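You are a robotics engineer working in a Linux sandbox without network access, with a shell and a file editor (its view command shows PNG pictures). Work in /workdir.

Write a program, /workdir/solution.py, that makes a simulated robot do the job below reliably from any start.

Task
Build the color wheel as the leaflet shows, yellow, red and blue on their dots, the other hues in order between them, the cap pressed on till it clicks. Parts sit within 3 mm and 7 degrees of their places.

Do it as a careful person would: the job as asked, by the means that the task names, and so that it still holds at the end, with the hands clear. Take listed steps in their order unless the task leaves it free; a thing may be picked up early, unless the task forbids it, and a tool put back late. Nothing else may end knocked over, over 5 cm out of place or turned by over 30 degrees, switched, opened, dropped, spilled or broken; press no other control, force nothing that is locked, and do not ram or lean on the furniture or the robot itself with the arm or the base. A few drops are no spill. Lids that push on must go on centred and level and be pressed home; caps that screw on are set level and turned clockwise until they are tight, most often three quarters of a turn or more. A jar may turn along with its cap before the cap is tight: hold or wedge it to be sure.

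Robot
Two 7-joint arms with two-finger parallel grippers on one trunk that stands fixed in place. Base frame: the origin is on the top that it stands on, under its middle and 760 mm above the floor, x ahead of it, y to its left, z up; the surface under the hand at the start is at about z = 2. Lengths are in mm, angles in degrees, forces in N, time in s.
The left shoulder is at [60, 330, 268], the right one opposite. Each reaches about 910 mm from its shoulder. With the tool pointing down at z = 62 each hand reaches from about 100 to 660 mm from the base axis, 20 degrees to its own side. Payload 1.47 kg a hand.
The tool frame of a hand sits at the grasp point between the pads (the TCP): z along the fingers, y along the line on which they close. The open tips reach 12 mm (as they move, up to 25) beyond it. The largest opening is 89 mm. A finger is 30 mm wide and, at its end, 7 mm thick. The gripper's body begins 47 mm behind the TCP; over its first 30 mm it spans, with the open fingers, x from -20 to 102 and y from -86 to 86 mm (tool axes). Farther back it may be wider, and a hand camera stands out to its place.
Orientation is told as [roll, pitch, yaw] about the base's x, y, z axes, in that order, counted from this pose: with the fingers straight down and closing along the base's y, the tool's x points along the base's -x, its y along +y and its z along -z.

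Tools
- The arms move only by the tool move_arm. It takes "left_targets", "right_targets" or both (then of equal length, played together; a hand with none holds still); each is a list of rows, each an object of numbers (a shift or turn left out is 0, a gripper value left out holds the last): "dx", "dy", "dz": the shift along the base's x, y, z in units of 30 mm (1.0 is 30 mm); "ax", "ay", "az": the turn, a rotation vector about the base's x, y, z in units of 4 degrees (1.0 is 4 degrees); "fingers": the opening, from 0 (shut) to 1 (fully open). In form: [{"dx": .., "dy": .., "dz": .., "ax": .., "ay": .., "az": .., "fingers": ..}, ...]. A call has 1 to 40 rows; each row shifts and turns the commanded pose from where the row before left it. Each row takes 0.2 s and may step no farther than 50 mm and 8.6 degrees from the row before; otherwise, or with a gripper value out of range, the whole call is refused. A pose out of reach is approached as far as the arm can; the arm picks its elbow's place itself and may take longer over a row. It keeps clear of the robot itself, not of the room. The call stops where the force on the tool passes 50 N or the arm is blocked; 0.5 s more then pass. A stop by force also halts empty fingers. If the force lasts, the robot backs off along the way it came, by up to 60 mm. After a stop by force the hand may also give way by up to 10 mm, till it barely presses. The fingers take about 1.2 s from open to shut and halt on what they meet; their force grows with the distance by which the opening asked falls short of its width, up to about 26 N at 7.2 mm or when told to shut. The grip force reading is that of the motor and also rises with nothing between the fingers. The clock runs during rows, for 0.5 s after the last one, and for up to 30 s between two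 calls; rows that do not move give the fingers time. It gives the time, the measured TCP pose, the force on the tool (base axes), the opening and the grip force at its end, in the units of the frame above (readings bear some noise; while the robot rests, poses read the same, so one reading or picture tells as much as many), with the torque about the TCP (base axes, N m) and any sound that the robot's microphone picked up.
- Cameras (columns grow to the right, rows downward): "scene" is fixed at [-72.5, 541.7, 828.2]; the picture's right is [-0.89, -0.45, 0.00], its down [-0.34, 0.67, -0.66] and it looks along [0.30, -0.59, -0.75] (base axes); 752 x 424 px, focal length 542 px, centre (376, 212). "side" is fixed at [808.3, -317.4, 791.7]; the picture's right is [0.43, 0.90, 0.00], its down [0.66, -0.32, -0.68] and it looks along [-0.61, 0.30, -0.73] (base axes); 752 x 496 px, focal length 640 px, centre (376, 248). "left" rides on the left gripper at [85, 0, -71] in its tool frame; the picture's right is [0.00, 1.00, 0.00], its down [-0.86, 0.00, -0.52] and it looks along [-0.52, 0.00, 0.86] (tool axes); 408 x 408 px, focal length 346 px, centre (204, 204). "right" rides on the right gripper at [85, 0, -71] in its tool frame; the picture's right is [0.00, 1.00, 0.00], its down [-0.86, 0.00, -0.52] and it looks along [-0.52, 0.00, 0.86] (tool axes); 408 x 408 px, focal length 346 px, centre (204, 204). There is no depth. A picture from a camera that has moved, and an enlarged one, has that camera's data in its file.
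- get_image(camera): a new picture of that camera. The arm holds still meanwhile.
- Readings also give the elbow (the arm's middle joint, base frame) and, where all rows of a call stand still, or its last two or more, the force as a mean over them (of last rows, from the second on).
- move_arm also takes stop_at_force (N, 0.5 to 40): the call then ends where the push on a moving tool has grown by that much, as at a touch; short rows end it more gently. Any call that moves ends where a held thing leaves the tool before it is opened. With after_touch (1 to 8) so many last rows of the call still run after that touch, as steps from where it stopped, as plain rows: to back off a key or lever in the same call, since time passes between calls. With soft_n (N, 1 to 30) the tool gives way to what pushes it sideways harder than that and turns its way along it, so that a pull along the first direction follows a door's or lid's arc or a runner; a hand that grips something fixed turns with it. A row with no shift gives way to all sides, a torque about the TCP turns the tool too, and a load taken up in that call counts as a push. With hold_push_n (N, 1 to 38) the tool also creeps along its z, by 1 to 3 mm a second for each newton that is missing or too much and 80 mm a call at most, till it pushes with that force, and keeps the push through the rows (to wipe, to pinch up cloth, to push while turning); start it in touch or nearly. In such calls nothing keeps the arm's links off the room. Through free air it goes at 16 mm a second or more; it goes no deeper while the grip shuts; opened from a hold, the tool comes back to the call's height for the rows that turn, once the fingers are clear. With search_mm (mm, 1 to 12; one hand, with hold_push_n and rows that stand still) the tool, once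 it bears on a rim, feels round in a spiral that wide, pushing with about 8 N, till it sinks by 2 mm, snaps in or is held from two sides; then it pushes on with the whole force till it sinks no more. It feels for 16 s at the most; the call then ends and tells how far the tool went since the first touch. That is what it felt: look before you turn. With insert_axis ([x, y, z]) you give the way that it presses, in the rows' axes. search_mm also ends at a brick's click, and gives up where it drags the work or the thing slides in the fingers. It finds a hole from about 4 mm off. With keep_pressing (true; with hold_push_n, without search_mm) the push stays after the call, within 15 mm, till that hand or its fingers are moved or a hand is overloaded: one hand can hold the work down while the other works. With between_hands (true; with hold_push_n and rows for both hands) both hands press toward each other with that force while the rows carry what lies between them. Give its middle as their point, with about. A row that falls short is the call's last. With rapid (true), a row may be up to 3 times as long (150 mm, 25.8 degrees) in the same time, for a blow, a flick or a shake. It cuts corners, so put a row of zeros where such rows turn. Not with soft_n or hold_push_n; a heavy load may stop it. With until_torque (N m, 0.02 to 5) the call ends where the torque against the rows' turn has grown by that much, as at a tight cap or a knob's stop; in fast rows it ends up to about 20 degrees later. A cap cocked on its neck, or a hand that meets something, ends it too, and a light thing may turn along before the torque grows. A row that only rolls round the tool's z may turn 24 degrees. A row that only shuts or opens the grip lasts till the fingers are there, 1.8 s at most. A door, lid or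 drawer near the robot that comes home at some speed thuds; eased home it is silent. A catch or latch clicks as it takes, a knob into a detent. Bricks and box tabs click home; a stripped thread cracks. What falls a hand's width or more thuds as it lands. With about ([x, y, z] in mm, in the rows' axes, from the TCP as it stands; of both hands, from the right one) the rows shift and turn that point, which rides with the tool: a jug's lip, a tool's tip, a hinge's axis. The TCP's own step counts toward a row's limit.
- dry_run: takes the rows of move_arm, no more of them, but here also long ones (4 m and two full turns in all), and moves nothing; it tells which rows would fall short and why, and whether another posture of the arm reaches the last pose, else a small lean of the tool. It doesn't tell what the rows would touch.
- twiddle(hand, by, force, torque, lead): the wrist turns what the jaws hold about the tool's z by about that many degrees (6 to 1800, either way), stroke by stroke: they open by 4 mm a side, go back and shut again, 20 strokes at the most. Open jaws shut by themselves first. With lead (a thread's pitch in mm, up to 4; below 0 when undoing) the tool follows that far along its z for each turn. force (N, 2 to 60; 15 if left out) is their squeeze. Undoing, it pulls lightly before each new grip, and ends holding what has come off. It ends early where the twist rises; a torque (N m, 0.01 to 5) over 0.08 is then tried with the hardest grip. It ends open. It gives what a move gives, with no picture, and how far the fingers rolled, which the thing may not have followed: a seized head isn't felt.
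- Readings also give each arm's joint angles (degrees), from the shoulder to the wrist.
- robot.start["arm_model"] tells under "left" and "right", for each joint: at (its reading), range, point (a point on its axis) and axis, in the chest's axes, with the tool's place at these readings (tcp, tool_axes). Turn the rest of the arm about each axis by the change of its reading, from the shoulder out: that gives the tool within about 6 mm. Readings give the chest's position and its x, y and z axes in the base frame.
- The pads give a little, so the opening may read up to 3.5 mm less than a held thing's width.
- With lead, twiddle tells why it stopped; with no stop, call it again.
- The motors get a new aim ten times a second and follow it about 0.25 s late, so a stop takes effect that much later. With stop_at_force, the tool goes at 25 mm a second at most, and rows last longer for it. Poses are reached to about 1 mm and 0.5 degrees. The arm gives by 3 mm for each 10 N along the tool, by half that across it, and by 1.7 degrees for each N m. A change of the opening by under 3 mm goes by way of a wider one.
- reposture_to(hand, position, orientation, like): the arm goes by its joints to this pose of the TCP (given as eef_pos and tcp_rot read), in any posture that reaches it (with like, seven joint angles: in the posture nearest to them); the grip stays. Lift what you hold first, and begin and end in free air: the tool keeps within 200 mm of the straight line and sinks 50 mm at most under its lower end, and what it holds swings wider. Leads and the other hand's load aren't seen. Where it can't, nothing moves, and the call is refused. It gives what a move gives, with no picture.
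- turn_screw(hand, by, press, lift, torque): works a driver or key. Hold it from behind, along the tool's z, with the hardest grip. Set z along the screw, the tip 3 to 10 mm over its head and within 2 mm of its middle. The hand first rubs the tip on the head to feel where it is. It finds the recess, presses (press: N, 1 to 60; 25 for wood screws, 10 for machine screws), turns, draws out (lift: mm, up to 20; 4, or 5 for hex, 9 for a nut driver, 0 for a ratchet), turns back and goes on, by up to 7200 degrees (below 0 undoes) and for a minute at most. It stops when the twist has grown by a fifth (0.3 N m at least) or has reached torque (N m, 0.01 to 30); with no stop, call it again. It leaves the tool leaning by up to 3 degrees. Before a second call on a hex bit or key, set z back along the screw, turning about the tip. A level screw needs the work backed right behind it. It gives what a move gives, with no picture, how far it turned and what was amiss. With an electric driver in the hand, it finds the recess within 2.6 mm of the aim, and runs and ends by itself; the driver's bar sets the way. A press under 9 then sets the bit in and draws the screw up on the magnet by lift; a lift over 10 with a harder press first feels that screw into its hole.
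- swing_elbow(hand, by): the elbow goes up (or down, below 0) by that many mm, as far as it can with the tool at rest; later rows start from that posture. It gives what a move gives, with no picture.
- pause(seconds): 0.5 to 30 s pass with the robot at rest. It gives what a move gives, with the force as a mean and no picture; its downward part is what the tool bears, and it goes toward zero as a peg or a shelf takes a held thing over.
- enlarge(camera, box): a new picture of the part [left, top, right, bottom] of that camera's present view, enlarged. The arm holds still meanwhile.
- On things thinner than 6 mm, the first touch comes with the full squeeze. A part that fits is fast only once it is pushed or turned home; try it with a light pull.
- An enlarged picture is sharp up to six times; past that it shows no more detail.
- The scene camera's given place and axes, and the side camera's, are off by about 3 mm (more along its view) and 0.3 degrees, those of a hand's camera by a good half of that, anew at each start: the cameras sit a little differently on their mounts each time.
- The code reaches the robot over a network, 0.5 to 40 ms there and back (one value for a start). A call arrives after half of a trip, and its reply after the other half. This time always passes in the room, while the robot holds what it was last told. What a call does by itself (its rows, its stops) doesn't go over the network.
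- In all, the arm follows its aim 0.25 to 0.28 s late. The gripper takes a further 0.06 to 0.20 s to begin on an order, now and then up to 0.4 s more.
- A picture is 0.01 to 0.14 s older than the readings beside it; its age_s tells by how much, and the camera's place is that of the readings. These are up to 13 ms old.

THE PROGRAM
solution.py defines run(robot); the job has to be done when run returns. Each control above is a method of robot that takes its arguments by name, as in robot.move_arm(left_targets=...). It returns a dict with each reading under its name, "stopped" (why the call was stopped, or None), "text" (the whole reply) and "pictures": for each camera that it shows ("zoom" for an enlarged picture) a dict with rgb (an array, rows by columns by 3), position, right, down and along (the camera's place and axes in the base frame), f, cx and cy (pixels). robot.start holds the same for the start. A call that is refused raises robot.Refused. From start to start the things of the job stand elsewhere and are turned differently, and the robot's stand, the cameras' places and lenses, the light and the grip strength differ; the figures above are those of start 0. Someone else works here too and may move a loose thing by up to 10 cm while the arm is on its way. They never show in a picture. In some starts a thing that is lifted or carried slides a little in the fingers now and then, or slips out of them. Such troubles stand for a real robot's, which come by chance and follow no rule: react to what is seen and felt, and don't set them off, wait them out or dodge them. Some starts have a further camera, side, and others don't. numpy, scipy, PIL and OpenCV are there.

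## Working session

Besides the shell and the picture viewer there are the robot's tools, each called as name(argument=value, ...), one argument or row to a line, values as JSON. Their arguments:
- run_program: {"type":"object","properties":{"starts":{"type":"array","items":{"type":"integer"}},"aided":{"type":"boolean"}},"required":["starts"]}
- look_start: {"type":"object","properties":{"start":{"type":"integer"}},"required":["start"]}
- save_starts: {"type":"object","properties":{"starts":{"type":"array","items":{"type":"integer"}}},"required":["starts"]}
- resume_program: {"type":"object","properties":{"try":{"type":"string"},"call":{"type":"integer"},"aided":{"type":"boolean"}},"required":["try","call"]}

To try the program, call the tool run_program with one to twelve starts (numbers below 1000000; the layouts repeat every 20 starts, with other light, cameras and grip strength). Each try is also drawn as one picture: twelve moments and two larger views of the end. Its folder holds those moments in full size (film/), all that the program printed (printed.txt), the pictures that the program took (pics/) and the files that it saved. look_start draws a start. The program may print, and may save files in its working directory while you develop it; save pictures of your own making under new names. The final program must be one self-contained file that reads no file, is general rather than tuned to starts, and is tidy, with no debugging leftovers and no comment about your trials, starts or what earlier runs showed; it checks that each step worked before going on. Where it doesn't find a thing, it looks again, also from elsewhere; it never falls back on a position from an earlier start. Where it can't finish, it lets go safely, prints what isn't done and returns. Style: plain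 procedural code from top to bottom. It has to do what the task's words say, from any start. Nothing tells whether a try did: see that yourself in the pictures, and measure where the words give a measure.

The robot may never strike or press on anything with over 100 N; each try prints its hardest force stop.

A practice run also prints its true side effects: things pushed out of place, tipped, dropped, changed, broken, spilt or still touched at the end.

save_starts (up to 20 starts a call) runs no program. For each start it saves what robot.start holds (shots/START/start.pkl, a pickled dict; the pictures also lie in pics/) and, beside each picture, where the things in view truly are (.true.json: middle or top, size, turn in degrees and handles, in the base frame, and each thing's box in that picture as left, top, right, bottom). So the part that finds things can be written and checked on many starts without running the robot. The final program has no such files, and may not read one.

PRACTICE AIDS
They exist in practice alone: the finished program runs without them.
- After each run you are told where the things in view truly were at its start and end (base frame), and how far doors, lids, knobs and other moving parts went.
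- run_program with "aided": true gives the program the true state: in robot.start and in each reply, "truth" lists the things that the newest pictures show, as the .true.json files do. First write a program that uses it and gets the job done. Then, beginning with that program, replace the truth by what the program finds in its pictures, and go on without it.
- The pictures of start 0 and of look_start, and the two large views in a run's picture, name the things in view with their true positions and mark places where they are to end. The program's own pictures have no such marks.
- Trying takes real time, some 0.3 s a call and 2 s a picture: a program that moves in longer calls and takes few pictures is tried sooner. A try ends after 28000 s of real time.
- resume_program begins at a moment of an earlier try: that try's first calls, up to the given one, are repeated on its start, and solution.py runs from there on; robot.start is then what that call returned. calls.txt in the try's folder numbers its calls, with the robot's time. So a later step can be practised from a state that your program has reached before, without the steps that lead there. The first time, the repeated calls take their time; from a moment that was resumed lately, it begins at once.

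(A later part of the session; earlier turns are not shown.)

```bash
cd /workdir && ls && ls runs | tail -20 && df -h . && cp -r src src_bak11 && wc -l src/* && cat build.py && cat dbg.py
```

```text
an.py
an2.py
build.py
calshape.py
dbg.py
dev.py
e1.py
e2.py
e3.py
ed.py
geo.py
kin.py
lg.sh
lg2.sh
lib0.py
lib1.py
mont.py
mont2.py
pics
runs
shots
solution.py
src
src_bak10
src_bak5
src_bak6
src_bak7
src_bak8
src_bak9
start0
sv.py
t1.py
t10.py
t11.py
t12.py
t13.py
t14.py
t15.py
t16.py
t17.py
t18.py
t19.py
t2.py
t20.py
t21.py
t22.py
t23.py
t24.py
t25.py
t26.py
t27.py
t28.py
t29.py
t3.py
t30.py
t31.py
t32.py
t33.py
t34.py
t35.py
t36.py
t37.py
t38.py
t39.py
t4.py
t40.py
t41.py
t42.py
t43.py
t44.py
t45.py
t46.py
t47.py
t48.py
t49.py
t5.py
t50.py
t51.py
t52.py
t53.py
t54.py
t6.py
t7.py
t8.py
t9.py
v
x1.py
x2.py
x3.py
x4.py
x5.py
032_start137
032_start138
032_start139
032_start140
032_start141
032_start142
032_start143
033_start137
034_start0
034_start1
034_start14
034_start17
034_start19
034_start2
034_start3
034_start4
034_start5
034_start6
034_start8
034_start9
Filesystem      Size  Used Avail Use% Mounted on
/dev/vda        252G  5.6G   76G   7% /
   58 src/p0_head.py
  116 src/p1_shapes.py
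  214 src/p2_vision.py
  324 src/p3_find.py
  318 src/p4_arm.py
  201 src/p5_table.py
  148 src/p6_plan.py
  320 src/p7_job.py
 1699 total
import glob,sys
s=''.join(open(f).read() for f in sorted(glob.glob('/workdir/src/p*.py'))).rstrip()+'\n'
for f in sys.argv[1:]: s+=open(f).read()
open('/workdir/solution.py','w').write(s); compile(s,'s','exec'); print(len(s.split('\n')),'lines')

# ======== development only
import pickle as _pk, time as _time, functools as _ft
np.set_printoptions(suppress=True,linewidth=250,precision=1)
_N={'v':0,'c':0}; _LOG=open('log.txt','w')
def _log(*a):
    print('[%d %.0f]'%(_N['c'],ROBOT['now']['t'] if 'now' in ROBOT else 0),*a,file=_LOG,flush=True)
_call=call
def call(control,**k):
    try: r=_call(control,**k)
    except Exception as e: _log('   ! refused',control,str(e)[:80],np.round(k.get('position',0)),np.round(k.get('like',0))); raise
    if control!='dry_run': _N['c']+=1
    if r.get('truth'): _N['truth']=r['truth']
    odd=[l[:150] for l in r['text'].split('\n') if not l.startswith('stopped') and any(w in l for w in ('reach','sound','heard','short','click','thud','search','sank','sunk'))]
    st=r.get('stopped') or ''
    if (st and 'as much as was asked' not in st) or odd or _N.get('all'): _log('   !',control,st[:110],odd,_N.get('all') and [(h,reading(h,'eef_pos'),reading(h,'contact_force')) for h in SIDES if HELD[h]],_N.get('all') and [x for x in r if x[:4] not in ('left','righ')])
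    return r
_mv=make_view
def make_view(picture,hand,tl,width):
    v=_mv(picture,hand,tl,width); _N['v']+=1; v['id']=_N['v']
    p=dict(picture,hand=hand,tool=tl,width=width,truth=_N.get('truth'),mount=dict(MOUNT),gain=dict(GAIN),call=_N['c'],held=HELD[hand] and HELD[hand]['held'],base=WORLD.get('base'),poses={q['name']:q['pose'] for q in WORLD['parts']})
    _pk.dump(p,open('v%03d.pkl'%_N['v'],'wb')); return v
def _wrap(name,fmt):
    if name not in globals(): return
    f=globals()[name]
    @_ft.wraps(f)
    def g(*a,**k):
        t=_time.process_time(); r=f(*a,**k); s=fmt(r,*a,**k)
        if s is not None: _log(name,s,'(%.1fs)'%(_time.process_time()-t) if _time.process_time()-t>1 else '')
        return r
    globals()[name]=g
def _p(T): return None if T is None else '%s y%.1f t%.1f'%(T[:3,3].round(1),np.degrees(np.arctan2(T[1,0],T[0,0])),tilt(T))
_wrap('travel',lambda r,h,goal,*a,**k: None if r and abs(reading(h,'joint angles')[2])<25 else '%s %s to %s at %s q %s want %s'%(h,r,_p(goal),_p(tool(h)),reading(h,'joint angles').round(),postures(h,goal[None])[0][0].round()))
_wrap('look',lambda r,h,P,d,*a,**k: '%s %s %s -> %s'%(h,np.round(P),d,r and r['id']))
_wrap('calibrate',lambda r,v,p:'%s share %.2f L %s R %s'%(_p(r),fit(v,BASE,r,None,[.1]*6,(1,))[1],MOUNT['left'][:3,3].round(1),MOUNT['right'][:3,3].round(1)))

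_wrap('map_room',lambda r,v:'trays %s'%[_p(t) for t in WORLD['trays']])
def _tr(part):
    t=[t for t in _N.get('truth') or [] if t['name']==part['name']]
    return 'true %s y%s t%s'%(t[0]['centre'],(t[0]['yaw']+270)%360-180,t[0].get('tilt')) if t else ''
_wrap('inspect',lambda r,p,*g:'%s %.2f %s mid %s v%s %s'%(p['name'],r[0],_p(r[1]),r[1] is not None and middle(p,r[1]).round(1),[v['id'] for v in r[2]],_tr(p)))
_wrap('plan',lambda r,p:'NONE' if r is None else '%s %s %s lean %.0f pitch %.0f c%s rest %s'%(p['name'],r[0],'PLATE'*(r[2]!=p['kind']),tilt(r[1]@r[3]@DOWN),tilt(r[3]@DOWN),place(inverse(r[3]),[(0,0,16)])[0].round(),_p(r[4])))
_wrap('support',lambda r,v,p,pose,*a:'%.2f v%s %s'%(r,[x['id'] for x in v],_p(pose)) if len(v)==1 and p['paint'] else None)
_wrap('feel',lambda r,h,g,*a:None if HELD[h] or r<1 else 'short %.1f F%s'%(r,reading(h,'contact_force')))
_wrap('take_hold',lambda r,h,p,g:'%s w%.1f'%(r,reading(h,'width')))
_mh=measure_held; _fit=fit
def fit(*a,**k):
    r=_fit(*a,**k); _N['fit']=r; _N['sh']=_N.get('sh',[])[-30:]+[r[1]]; _N['fits']=_N.get('fits',0)+1; return r
def measure_held(hand,part):
    b=part['held'].copy(); n=_N.get('fits',0); r=_mh(hand,part); T=shift(z=20)
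    _log('held v%d'%_N['v'],r,'w%.1f'%reading(hand,'width'),'s%s n%d'%(np.round(100*np.array(_N['sh'][n-_N['fits']:][1:4:2])).astype(int),_N['fits']-n),'moved',twist(inverse(T)@part['held']@inverse(b)@T).round(1),'off',twist(inverse(WORLD['base']@part['home'])@carried(hand)).round(1)); return r
_bip=base_in_place
def base_in_place(h,p):
    b=WORLD['base']; r=_bip(h,p); _log('base_in_place','%s %.2f %s'%(r,_N['fit'][1],twist(inverse(b)@_N['fit'][0]).round(1))); return r
_wrap('follow_base',lambda r,*h:'%s %.2f'%(_p(WORLD['base']),_N['fit'][1]))
_wrap('locate',lambda r,p:'%s %.1f mm %.1f deg %s'%(p['name'],*misplacement(p,p['pose']),twist(inverse(WORLD['base']@p['home'])@p['pose']).round(1)[:5] if misplacement(p,p['pose'])[0]<20 else ''))
_wrap('hover',lambda r,h,p,t:None if r is not None else 'NONE gap %s'%[clearance(obstacles(),(x@inverse(p['held']))[None],HANDLES[p['kind']].width+6).round(1) for x,_ in t[:3]])
_wrap('lower',lambda r,h,t,*a:'high %.1f off %s F%s'%(r,twist(inverse(t)@carried(h))[[0,1,5]],reading(h,'contact_force')))
_wrap('onto_pin',lambda r,h,t,m:'%s high %.1f'%(r,carried(h)[2,3]-t[2,3]))
_wrap('peck',lambda r,*a:None if r else 'False')
_wrap('lift',lambda r,h,p:None if holds(h,p) else 'LOST w%.1f'%reading(h,'width'))
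_wrap('put_aside',lambda r,h,p,*t:_p(p['pose']))
_wrap('resurvey',lambda r:'')
_wrap('note_parts',lambda r,v:'missing %s'%[p['name'] for p in WORLD['parts'] if p['pose'] is None])
_wrap('install',lambda r,p:'DONE '+p['name'])
_wrap('press',lambda r,h,f:'%s F%s z%.1f'%(clicked(),reading(h,'contact_force'),tool(h)[2,3]))
_wrap('press_cap',lambda r,p:repr(ROBOT['sounds']))
_wrap('swivel',lambda r,h,p:'')
_wrap('balance',lambda r,*a:str({h:g.round(2).tolist() for h,g in GAIN.items()}))
_wrap('review',lambda r:'astray %s '%[p['name'] for p in r])
_wrap('stands_home',lambda r,v,p:'%s %.2f %s v%s %s'%(r,_N['fit'][1],p['name'],[x['id'] for x in v],np.round(misplacement(p,_N['fit'][0]),1)) if len(v)<3 or _N['fit'][1]<.5 else None)
```

```bash
cd /workdir && python build.py && tail -30 solution.py && python -c "
import ast;ast.parse(open('solution.py').read())" && cat ed.py && cat an2.py && cat dev.py && cat sv.py; sync
```

```text
1700 lines
def stand_clear():
    """Sets down what is still held and takes both hands away."""
    for hand in sorted(SIDES, key=lambda hand: HELD[hand] is None):
        if HELD[hand]:
            put_aside(hand, HELD[hand])
        park(hand)


def assemble(parts):
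    """Puts parts in, then looks over the wheel and puts right what has shifted."""
    for may_review in (True, True, False):
        for part in parts:
            install(part)
        parts = review() if may_review and parts else []


def build(robot):
    begin(robot)
    assemble(WORLD['parts'][:-3])
    assemble(WORLD['parts'][-3:])


def run(robot):
    for step in (lambda: build(robot), stand_clear):
        try:
            step()
        except (Stuck, robot.Refused) as reason:
            print(f'Stopped: {reason}.')
    missing = [part['name'] for part in WORLD['parts'] if not part['done']]
    print(f"Not done: {', '.join(missing)}." if missing else 'The color wheel is built.')
def sub(f,a,b):
    s=open('/workdir/src/'+f).read(); assert s.count(a)==1,(f,a,s.count(a)); open('/workdir/src/'+f,'w').write(s.replace(a,b))
def fn(f,name,new):
    import re
    s=open('/workdir/src/'+f).read(); m=re.search(r'^def %s\(.*?(?=\n\n\n|\n*\Z)'%name,s,re.S|re.M); assert m,name
    open('/workdir/src/'+f,'w').write(s[:m.start()]+new.strip('\n')+s[m.end():] if new.strip() else s[:m.start()]+s[m.end():].lstrip('\n'))
# an2.py run: one line per part that needed more than a plain go
import sys,re,glob
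for d in sorted(glob.glob('runs/%s*'%sys.argv[1]),key=lambda s:int(s.split('start')[1])):
    L=[l.rstrip() for l in open(d+'/log.txt') if '] look' not in l]
    print('==',d[5:],L[-1].split(']')[0][1:],' '.join(open(d+'/printed.txt').read().split('\n')[-3:])[:90])
    ev=[]; out=[]; low=[]
    for l in L:
        w=l.split('] ',1)[1].strip(); t=w.split()
        if t[0]=='inspect':
            s=float(re.search(r' (-?\d\.\d\d) ',w)[1]); ev.append('i%.0f'%(100*s))
        elif t[0]=='stands_home': ev.append(('h%.0f' if t[1]=='True' else 'NOTHOME%.0f')%(100*float(t[2])))
        elif t[0]=='plan': ev.append('P'+('plate' if 'PLATE' in w else '')+('' if 'rest None' in w else '>rest'))
        elif t[0]=='take_hold' and t[1]=='False': ev.append('MISS'+t[2])
        elif t[0]=='held' and t[2]=='False': ev.append('UNSEEN(%s,%s)'%(t[1],t[3]))
        elif t[0]=='held':
            m=list(map(float,re.search(r'moved \[(.*?)\]',w)[1].split()))
            if max(map(abs,m[:3]))>2 or max(map(abs,m[3:]))>4: ev.append('SLID(%s %s)'%(t[1],' '.join('%.0f'%x for x in m)))
        elif t[0]=='lower': ev.append('.')
        elif t[0]=='base_in_place' and t[1]=='False': ev.append('BASE?%s'%t[2])
        elif t[0] in ('follow_base','resurvey','put_aside','peck','hover','press_cap','swivel','travel'): ev.append(t[0].upper())
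        elif t[0]=='onto_pin' and t[1]=='False': ev.append('PIN')
        elif t[0]=='!' and 'snap' not in w: ev.append('!'+('ref' if 'refused' in w else w[2:70]))
        elif t[0] in ('install','review','note_parts'):
            s=' '.join(ev).replace('. ','.'); ev=[]
            sc=[int(x) for x in re.findall(r'\bi(\d+)',s)]
            if t[0]=='review': 
                if 'astray []' not in w: out.append('   '+w[:60])
            elif t[0]=='note_parts':
                if s or '[]' not in w: out.append('   '+w[11:70]+': '+s)
            elif not re.fullmatch(r'i\d+ P \.{1,4}h\d+|h\d+',s) or min(sc+[99])<66: out.append('   '+re.sub(r' \(.*','',w[13:])+' @'+l.split()[0][1:]+': '+s)
    if ev: out.append('   END: '+' '.join(ev).replace('. ','.'))
    for o in out: print(o[:int(sys.argv[2]) if len(sys.argv)>2 else 200])
import pickle,glob,time,sys,os
_src=''.join(open(f).read() for f in sorted(glob.glob('/workdir/src/p*.py')))
exec(compile(_src,'solution','exec'))
np.set_printoptions(suppress=True,linewidth=200,precision=2)
def lv(f,hand=None):
    p=pickle.load(open(f+'.pkl','rb'))
    if 'tool' not in p: p['tool']=frame(Rotation.from_euler('xyz',p['rot'],degrees=True).as_matrix()@np.diag([-1.,1,-1]),p['tcp'])
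    GAIN.update(p.get('gain',{h:np.ones(3) for h in SIDES}))
    v=make_view(p,p.get('hand',hand),p['tool'],p['width']); v['p']=p; v['name']=f; return v
def draw(view,items,zoom=1,crop=None,others=()):
    im=np.ascontiguousarray((255*np.clip(view['rgb'],0,1)**.7).astype(np.uint8)[:,:,::-1]); o=np.zeros(2)
    if crop is not None:
        c,d=project(view,[crop[0]]); h=max(8,int(crop[1]*view['f']/d[0])); o=c[0].round()-h; zoom=crop[2]/(2*h)
        im=cv2.warpAffine(im,np.array([[zoom,0,(-o[0]+.5)*zoom-.5],[0,zoom,(-o[1]+.5)*zoom-.5]]),(crop[2],crop[2]),flags=cv2.INTER_CUBIC)
    elif zoom!=1: im=cv2.resize(im,None,fx=zoom,fy=zoom,interpolation=cv2.INTER_CUBIC)
    for form,pose in items:
        P,_,_,ol=visible_edges(view,form,pose,others)
        for u,k in zip(project(view,P)[0],ol): cv2.circle(im,tuple((((u-o+.5)*zoom-.5)*8).round().astype(int)),7,(255,255,255) if k else (255,255,0),-1,cv2.LINE_AA,3)
    return im
def tile_up(ims,cols,out='/workdir/v/a.png'):
    H=max(i.shape[0] for i in ims);W_=max(i.shape[1] for i in ims); m=np.zeros((-(-len(ims)//cols)*H,cols*W_,3),np.uint8)
    for k,i in enumerate(ims): m[k//cols*H:k//cols*H+i.shape[0],k%cols*W_:k%cols*W_+i.shape[1]]=i
    cv2.imwrite(out,m)
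def label(im,s): cv2.putText(im,str(s),(3,13),0,.42,(0,255,255),1); return im
def true_pose(t): return shift(t['centre'][0],t['centre'][1],t['centre'][2]-t['size'][2]/2)@turn(z=t['yaw']+90)
def lrun(d,ids=None):
    fs=sorted(glob.glob(d+'/v[0-9]*.pkl')); last=pickle.load(open(fs[-1],'rb')); MOUNT.update(last['mount'])
    if abs(MOUNT['left'][0,3])<20:
        if not os.path.exists(d+'/mount.pkl'):
            for f in fs[:12]: p=pickle.load(open(f,'rb')); MOUNT[p['hand']]=inverse(p['tool'])@camera_given(p)
            b=calibrate([lv(f[:-4]) for f in fs[:18]],last['base']); pickle.dump((dict(MOUNT),b),open(d+'/mount.pkl','wb'))
        MOUNT.update(pickle.load(open(d+'/mount.pkl','rb'))[0])
    return [lv(f[:-4]) for f in fs if ids is None or int(f[-7:-4]) in ids]
MOUNT.update({h:frame(np.array([(0, 1, 0), (-.8554, 0, -.518), (-.518, 0, .8554)]).T, (85, 0, -71)) for h in SIDES}); LENS=MOUNT['left'].copy()
# sv.py run part ids... : draw views (ids with a trailing + get the part's pose known then)
from dev import *
ims=[]
for a in sys.argv[1:]:
    if 'start' in a: d='runs/'+a; continue
    if not a[0].isdigit(): name=a.replace('_',' '); continue
    i=int(a.rstrip('+')); v=lv(d+'/v%03d'%i); MOUNT.update(v['p']['mount']); items=[]
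    if a.endswith('+'):
        part=[p for p in kit() if p['name']==name][0]; pose=v['p']['poses'][name]
        if pose is None and v['p'].get('held') is not None: pose=v['p']['tool']@v['p']['held']
        items=[(part['shape'],pose)] if pose is not None else []
    ims.append(label(cv2.resize(draw(v,items),(408,408)),'%d'%i))
tile_up(ims,4)
```

```bash
cd /workdir && cat src/p7_job.py
```

```text
# ---------------------------------------------------------------- moving a part

# Ways in which a part may have slid between the pads: along them, down, and turned about the grip or the upright.
SLIDES = sorted([(along, 0, down, 0, pitch, 0) for along in (0, -6, 6) for down in (0, -5) for pitch in (0, -18, 18)]
                + [(0, 0, 0, 0, 0, side * yaw) for yaw in range(6, 31, 6) for side in (1, -1)], key=np.count_nonzero)


def feel(hand, goal, force=4):
    """Moves to a pose, slowly at the end, till something is touched. Gives the mm that were left."""
    way = goal[:3, 3] - tool(hand)[:3, 3]
    near = shift(*-unit(way) * 14) @ goal
    if np.linalg.norm(way) < 18 or not drive(hand, [near], 4, rest=0, stop_at_force=force):
        drive(hand, [goal], 1.5, stop_at_force=force)
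    return (goal[:3, 3] - tool(hand)[:3, 3]) @ unit(way)


def empty(hand):
    return reading(hand, 'width') < 2


def holds(hand, part):
    """Whether the fingers are about as far apart as the handle that they took is wide."""
    handle = HANDLES[part['handle']]
    return abs(reading(hand, 'width') - handle.width) < (handle.opening - handle.width + 1) / 2


def carried(hand):
    """The pose of the part in a hand."""
    return tool(hand) @ HELD[hand]['held']


def let_go(hand, part):
    """Opens the fingers just enough and draws back."""
    if not empty(hand):
        set_fingers(hand, max(HANDLES[part['handle']].width, reading(hand, 'width')) + 6)
    if HELD[hand]:
        part['pose'], HELD[hand] = carried(hand), None
    drive(hand, [backed(tool(hand), 20)], 5, rest=0)
    drive(hand, [shift(z=45) @ tool(hand)], 20)


def take_hold(hand, part, grip):
    """Checks that a part is still there and grips it. Gives whether it is held."""
    make_room(hand)
    if not travel(hand, backed(part['pose'] @ grip, APPROACH), HANDLES[part['handle']].opening):
        WORLD['failed'].append((hand, part['pose'] @ grip))
        return False
    view, others = take_view(hand, middle(part), close_up(part) - 15), hiding(part)
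    pose, _ = settle(part['views'] + [view], part, part['pose'], (2, 1.5, 1, .7), others)
    if support([view], part, pose, others) < .5 * support(part['views'], part, pose, others):
        WORLD['failed'].append((hand, part['pose'] @ grip))
        return False
    part['pose'] = shift(z=footing(part, pose)[0]) @ pose
    goal = part['pose'] @ grip
    drive(hand, [backed(goal, 40)], 20, rest=1)
    short = feel(hand, goal)
    if short > 1.5:
        drive(hand, [backed(tool(hand), 1)])
    if short < 6:
        set_fingers(hand, 0)
    if short >= 6 or not holds(hand, part):
        WORLD['failed'].append((hand, goal))
        let_go(hand, part)
        return False
    part.update(held=inverse(tool(hand)) @ part['pose'], origin=part['pose'], pose=None)
    HELD[hand], WORLD['picked'] = part, tool(hand)[:3, 3]
    return True


def lift(hand, part):
    drive(hand, [backed(tool(hand), 14)], 4, rest=0)
    drive(hand, [shift(z=max(85 - lowest(part, carried(hand)), 0)) @ tool(hand)], 20, rest=1)


def measure_held(hand, part):
    """Looks how a part sits in the fingers, where it may have slid. Gives whether it was seen there."""
    def fitted(guess, play, reaches):
        pose = fit([view], part['shape'], guess, None if part['on_pin'] else part['paint'], play, reaches, axes=pads)[0]
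        return pose, support([view], dict(part, paint=None), pose)

    view = take_view(hand, middle(part, carried(hand)), close_up(part) - 20)
    if not holds(hand, part):
        return False
    closing, up = tool(hand)[:3, 1], backed(tool(hand), 1)[:3, 3] - tool(hand)[:3, 3]
    pads = frame(np.array([np.cross(closing, up), closing, up]).T, place(tool(hand), [(0, 0, 20)])[0])
    pose, best = fitted(carried(hand), (.3, 1.5, .5, 1, .4, 3), (2, 1.5, 1, .7, .7))
    for slide in SLIDES:
        if best <= .85 and not (slide[5] and is_round(part)):
            guess = pads @ untwist(slide) @ inverse(pads) @ carried(hand)
            slid, share = fitted(guess, (2, 1.5, 3, 2, 6, 8), (4, 3, 2, 1.5, 1, .7, .7))
            share -= .05 + .03 * np.count_nonzero(slide)
            if share > best:
                pose, best = slid, share
    if best > .56:
        part['held'] = inverse(tool(hand)) @ pose
    return best > .56


def base_in_place(hand, part):
    """Whether a hand over the base sees it about where it was. If so, the place that it sees there is taken over."""
    others = hiding() + [moved_faces(carried(hand), planes) for planes in part['shape']['faces']]
    pose, share = fit([take_view(hand)], BASE, WORLD['base'], None, (2, 2, .5, .2, .2, 1.5), (3, 2, 1.5, 1, 1), others)
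    off = twist(inverse(WORLD['base']) @ pose)
    in_place = share > .5 and np.linalg.norm(off[:2]) < 1.4 and abs(off[5]) < .9
    if in_place:
        set_base(WORLD['base'] @ untwist(off * (.9, .9, 0, 0, 0, .9)))
    return in_place


def hover(hand, part, targets):
    """Carries a part over the easiest of the targets, turned in any way that leaves it alike. Gives that one, or None."""
    handle, maps = HANDLES[part['handle']], obstacles(brush=1)
    spins = TURNS[::handle.alike // 15]
    poses = np.concatenate([target @ spins for target, _ in targets])
    tools = poses @ inverse(part['held'])
    costs = ease(hand, tools, handle.width + 6, maps, -1) + np.repeat([extra for _, extra in targets], len(spins))
    costs += np.abs(postures(hand, tools)[0][:, 6] - reading(hand, 'joint angles')[6]) / 200
    for index in costs.argsort()[:min(5, np.isfinite(costs).sum())]:
        if travel(hand, shift(z=PIN_TOP + 20 - lowest(part, poses[index])) @ tools[index]):
            return poses[index]
        WORLD['failed'].append((hand, tools[index]))
    return None


def line_up(hand, part, wanted):
    """Brings a held part to a pose by sight, coming from above. Gives whether it is still seen in the fingers."""
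    for tries in range(4):
        goal = wanted @ inverse(part['held'])
        if tries == 0:
            drive(hand, [shift(z=max(tool(hand)[2, 3] - goal[2, 3], 0)) @ goal], rest=0)
        drive(hand, [goal], 5, stop_at_force=4)
        if not measure_held(hand, part):
            return False
        off = twist(inverse(wanted) @ carried(hand))
        if np.linalg.norm(off[:2]) < .7 + .15 * tries and abs(off[2]) < 3 and np.linalg.norm(off[3:]) < 2:
            break
    return True


def raised(pose, height):
    """A pose moved along the base's pin, which need not stand quite upright."""
    return shift(*height * WORLD['base'][:3, 2]) @ pose


def lower(hand, target, force=4):
    """Lowers a held part by touch. Gives the mm that it stays above the target."""
    feel(hand, raised(tool(hand), target[2, 3] - 1.5 - carried(hand)[2, 3]), force)
    return carried(hand)[2, 3] - target[2, 3]


def peck(hand, target, seated, force, times, spread):
    """Lowers a held part; where it meets an edge, lifts it a little and aims ever farther round. Gives whether it got so near."""
    high = lower(hand, target, force)
    for count in range(times):
        if high > seated and holds(hand, HELD[hand]):
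            aim = shift(*circle(spread * np.sqrt(count), 1, 137.5 * count)[0]) @ raised(target, high + 3.5)
            drive(hand, [raised(tool(hand), 2.5), aim @ inverse(HELD[hand]['held'])], 2, rest=1)
            high = lower(hand, target, force)
    return high <= seated


def onto_pin(hand, target, may_search):
    """Lowers a held part over the pin, as a last resort feeling round for its tip. Gives whether it is on."""
    part, seated = HELD[hand], max(WORLD['base'][2, 3] + PIN_TOP - 8 - target[2, 3], 3)
    if not peck(hand, target, seated, 9, 5, 1.2) and may_search and holds(hand, part):
        call('move_arm', **{hand + '_targets': [{'dx': 0.}] * 5}, hold_push_n=8, search_mm=4, insert_axis=[0, 0, -1])
    if part['kind'] == 'pointer' and 3 < carried(hand)[2, 3] - target[2, 3] <= seated:
        peck(hand, target, 3, 9, 1, 0)
    return carried(hand)[2, 3] - target[2, 3] <= seated


def clicked():
    """Whether the cap was heard to snap on, and not to pop off since."""
    return max(ROBOT['sounds'].rfind(sound) for sound in ('snap', 'click')) > ROBOT['sounds'].rfind('pop')


def press(hand, forces):
    """Pushes down, a little harder each time, till the cap clicks."""
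    for force in forces:
        if not clicked():
            drive(hand, [shift(z=-2 - .5 * force) @ tool(hand)], 1, stop_at_force=force)


def put_aside(hand, part, rest=None):
    """Sets a held part down at the pose given, else on a free spot or where it was picked up, else where it is."""
    if not empty(hand):
        poses = [rest] if rest is not None else np.concatenate(rests(part, [np.eye(4), part['origin']]))
        target = hover(hand, part, [(pose, 0) for pose in poses] + [(part['origin'], 30)])
        if target is not None and measure_held(hand, part):
            line_up(hand, part, shift(z=10) @ target)
        if not empty(hand):
            lower(hand, shift(z=-lowest(part, carried(hand))) @ carried(hand))
    let_go(hand, part)


def put_home(hand, part):
    """Takes a held part to its place in the wheel and lowers it there. Gives whether it went in."""
    trust_base = False
    for tries in range(5):
        target, held = hover(hand, part, homes(part)), part['held']
        if target is None or not measure_held(hand, part):
            return False
        slide, on_base = twist(inverse(held) @ part['held']), inverse(WORLD['base']) @ target
        if not trust_base and not base_in_place(hand, part):
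            follow_base(OTHER[hand])
            make_room(hand)
            trust_base = tries > 0
        elif tries > 1 or np.linalg.norm(slide) < 5:
            target, trust_base = WORLD['base'] @ on_base, False
            entry = WORLD['base'][2, 3] + (PIN_TOP if part['on_pin'] else RIM) + 4
            if not line_up(hand, part, raised(target, entry - target[2, 3])):
                return False
            if onto_pin(hand, target, tries > 0) if part['on_pin'] else peck(hand, target, 2, 4, 8, .4):
                if part['kind'] == 'cap':
                    press(hand, (9, 13))
                return True
            drive(hand, [raised(tool(hand), entry + 15 - carried(hand)[2, 3])], 5)
    return False


def press_cap(part):
    """Pushes on the cap with shut fingertips."""
    poses = part['pose'] @ shift(z=part['shape']['corners'][:, 2].max() + fingertip(0) + 30) @ TURNS @ DOWN
    costs = {hand: ease(hand, poses, 0, obstacles()) for hand in SIDES}
    hand = min(SIDES, key=lambda hand: costs[hand].min())
    goal = poses[costs[hand].argmin()]
    make_room(hand)
    set_fingers(hand, 0)
    if travel(hand, goal):
        feel(hand, shift(z=-33) @ goal)
        press(hand, (10, 16, 22, 28))
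        drive(hand, [goal], 10)
    WORLD['failed'].append((hand, goal))


def swivel(hand, part):
    """Turns the held pointer on the pin till it points as on the leaflet."""
    home = WORLD['base'] @ part['home']
    yaw = (twist(inverse(carried(hand)) @ home)[5] + 90) % 180 - 90
    steps = [home @ turn(z=angle) @ inverse(home) @ tool(hand) for angle in np.linspace(0, yaw, int(abs(yaw) / 4) + 2)[1:]]
    drive(hand, steps, stop_at_force=8)


def move(part, only_turn):
    """Makes one try to bring a located part home, or to where it can be gripped better. Gives whether it was let go at home."""
    way = plan(part)
    if way is None:
        part['hemmed in'] += 1
        return False
    hand, part['pose'], part['handle'], grip, rest = way
    if part['kind'] == 'cap':
        ROBOT['sounds'] = ''
    if not take_hold(hand, part, grip):
        return False
    if only_turn:
        swivel(hand, part)
    else:
        lift(hand, part)
        if rest is not None or not put_home(hand, part):
            put_aside(hand, part, rest)
            return False
    let_go(hand, part)
    return True


def install(part):
    """Brings a part home, trying anew till it is seen to be there."""
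    placed, part['done'], is_cap = part['done'], False, part['kind'] == 'cap'
    for attempt in range(12):
        if not (placed and confirm(part)):
            if attempt in (4, 8):
                resurvey()
            locate(part)
        distance = misplacement(part, part['pose'])[0]
        if is_cap and distance < 4 and not clicked():
            press_cap(part)
        elif at_home(part, part['pose']):
            part['done'] = True
            return
        elif not (is_cap and clicked() and distance < 10):
            placed = move(part, part['kind'] == 'pointer' and distance < 6)
    raise Stuck(f"the {part['name']} could not be put in its place")


def review():
    """Looks over the wheel. Gives the parts that were put in but are not seen to be in their places."""
    views = follow_base()
    return [part for part in WORLD['parts'] if part['done'] and part['kind'] != 'collar' and not stands_home(views, part)]


def stand_clear():
    """Sets down what is still held and takes both hands away."""
    for hand in sorted(SIDES, key=lambda hand: HELD[hand] is None):
        if HELD[hand]:
            put_aside(hand, HELD[hand])
        park(hand)


def assemble(parts):
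    """Puts parts in, then looks over the wheel and puts right what has shifted."""
    for may_review in (True, True, False):
        for part in parts:
            install(part)
        parts = review() if may_review and parts else []


def build(robot):
    begin(robot)
    assemble(WORLD['parts'][:-3])
    assemble(WORLD['parts'][-3:])


def run(robot):
    for step in (lambda: build(robot), stand_clear):
        try:
            step()
        except (Stuck, robot.Refused) as reason:
            print(f'Stopped: {reason}.')
    missing = [part['name'] for part in WORLD['parts'] if not part['done']]
    print(f"Not done: {', '.join(missing)}." if missing else 'The color wheel is built.')
```

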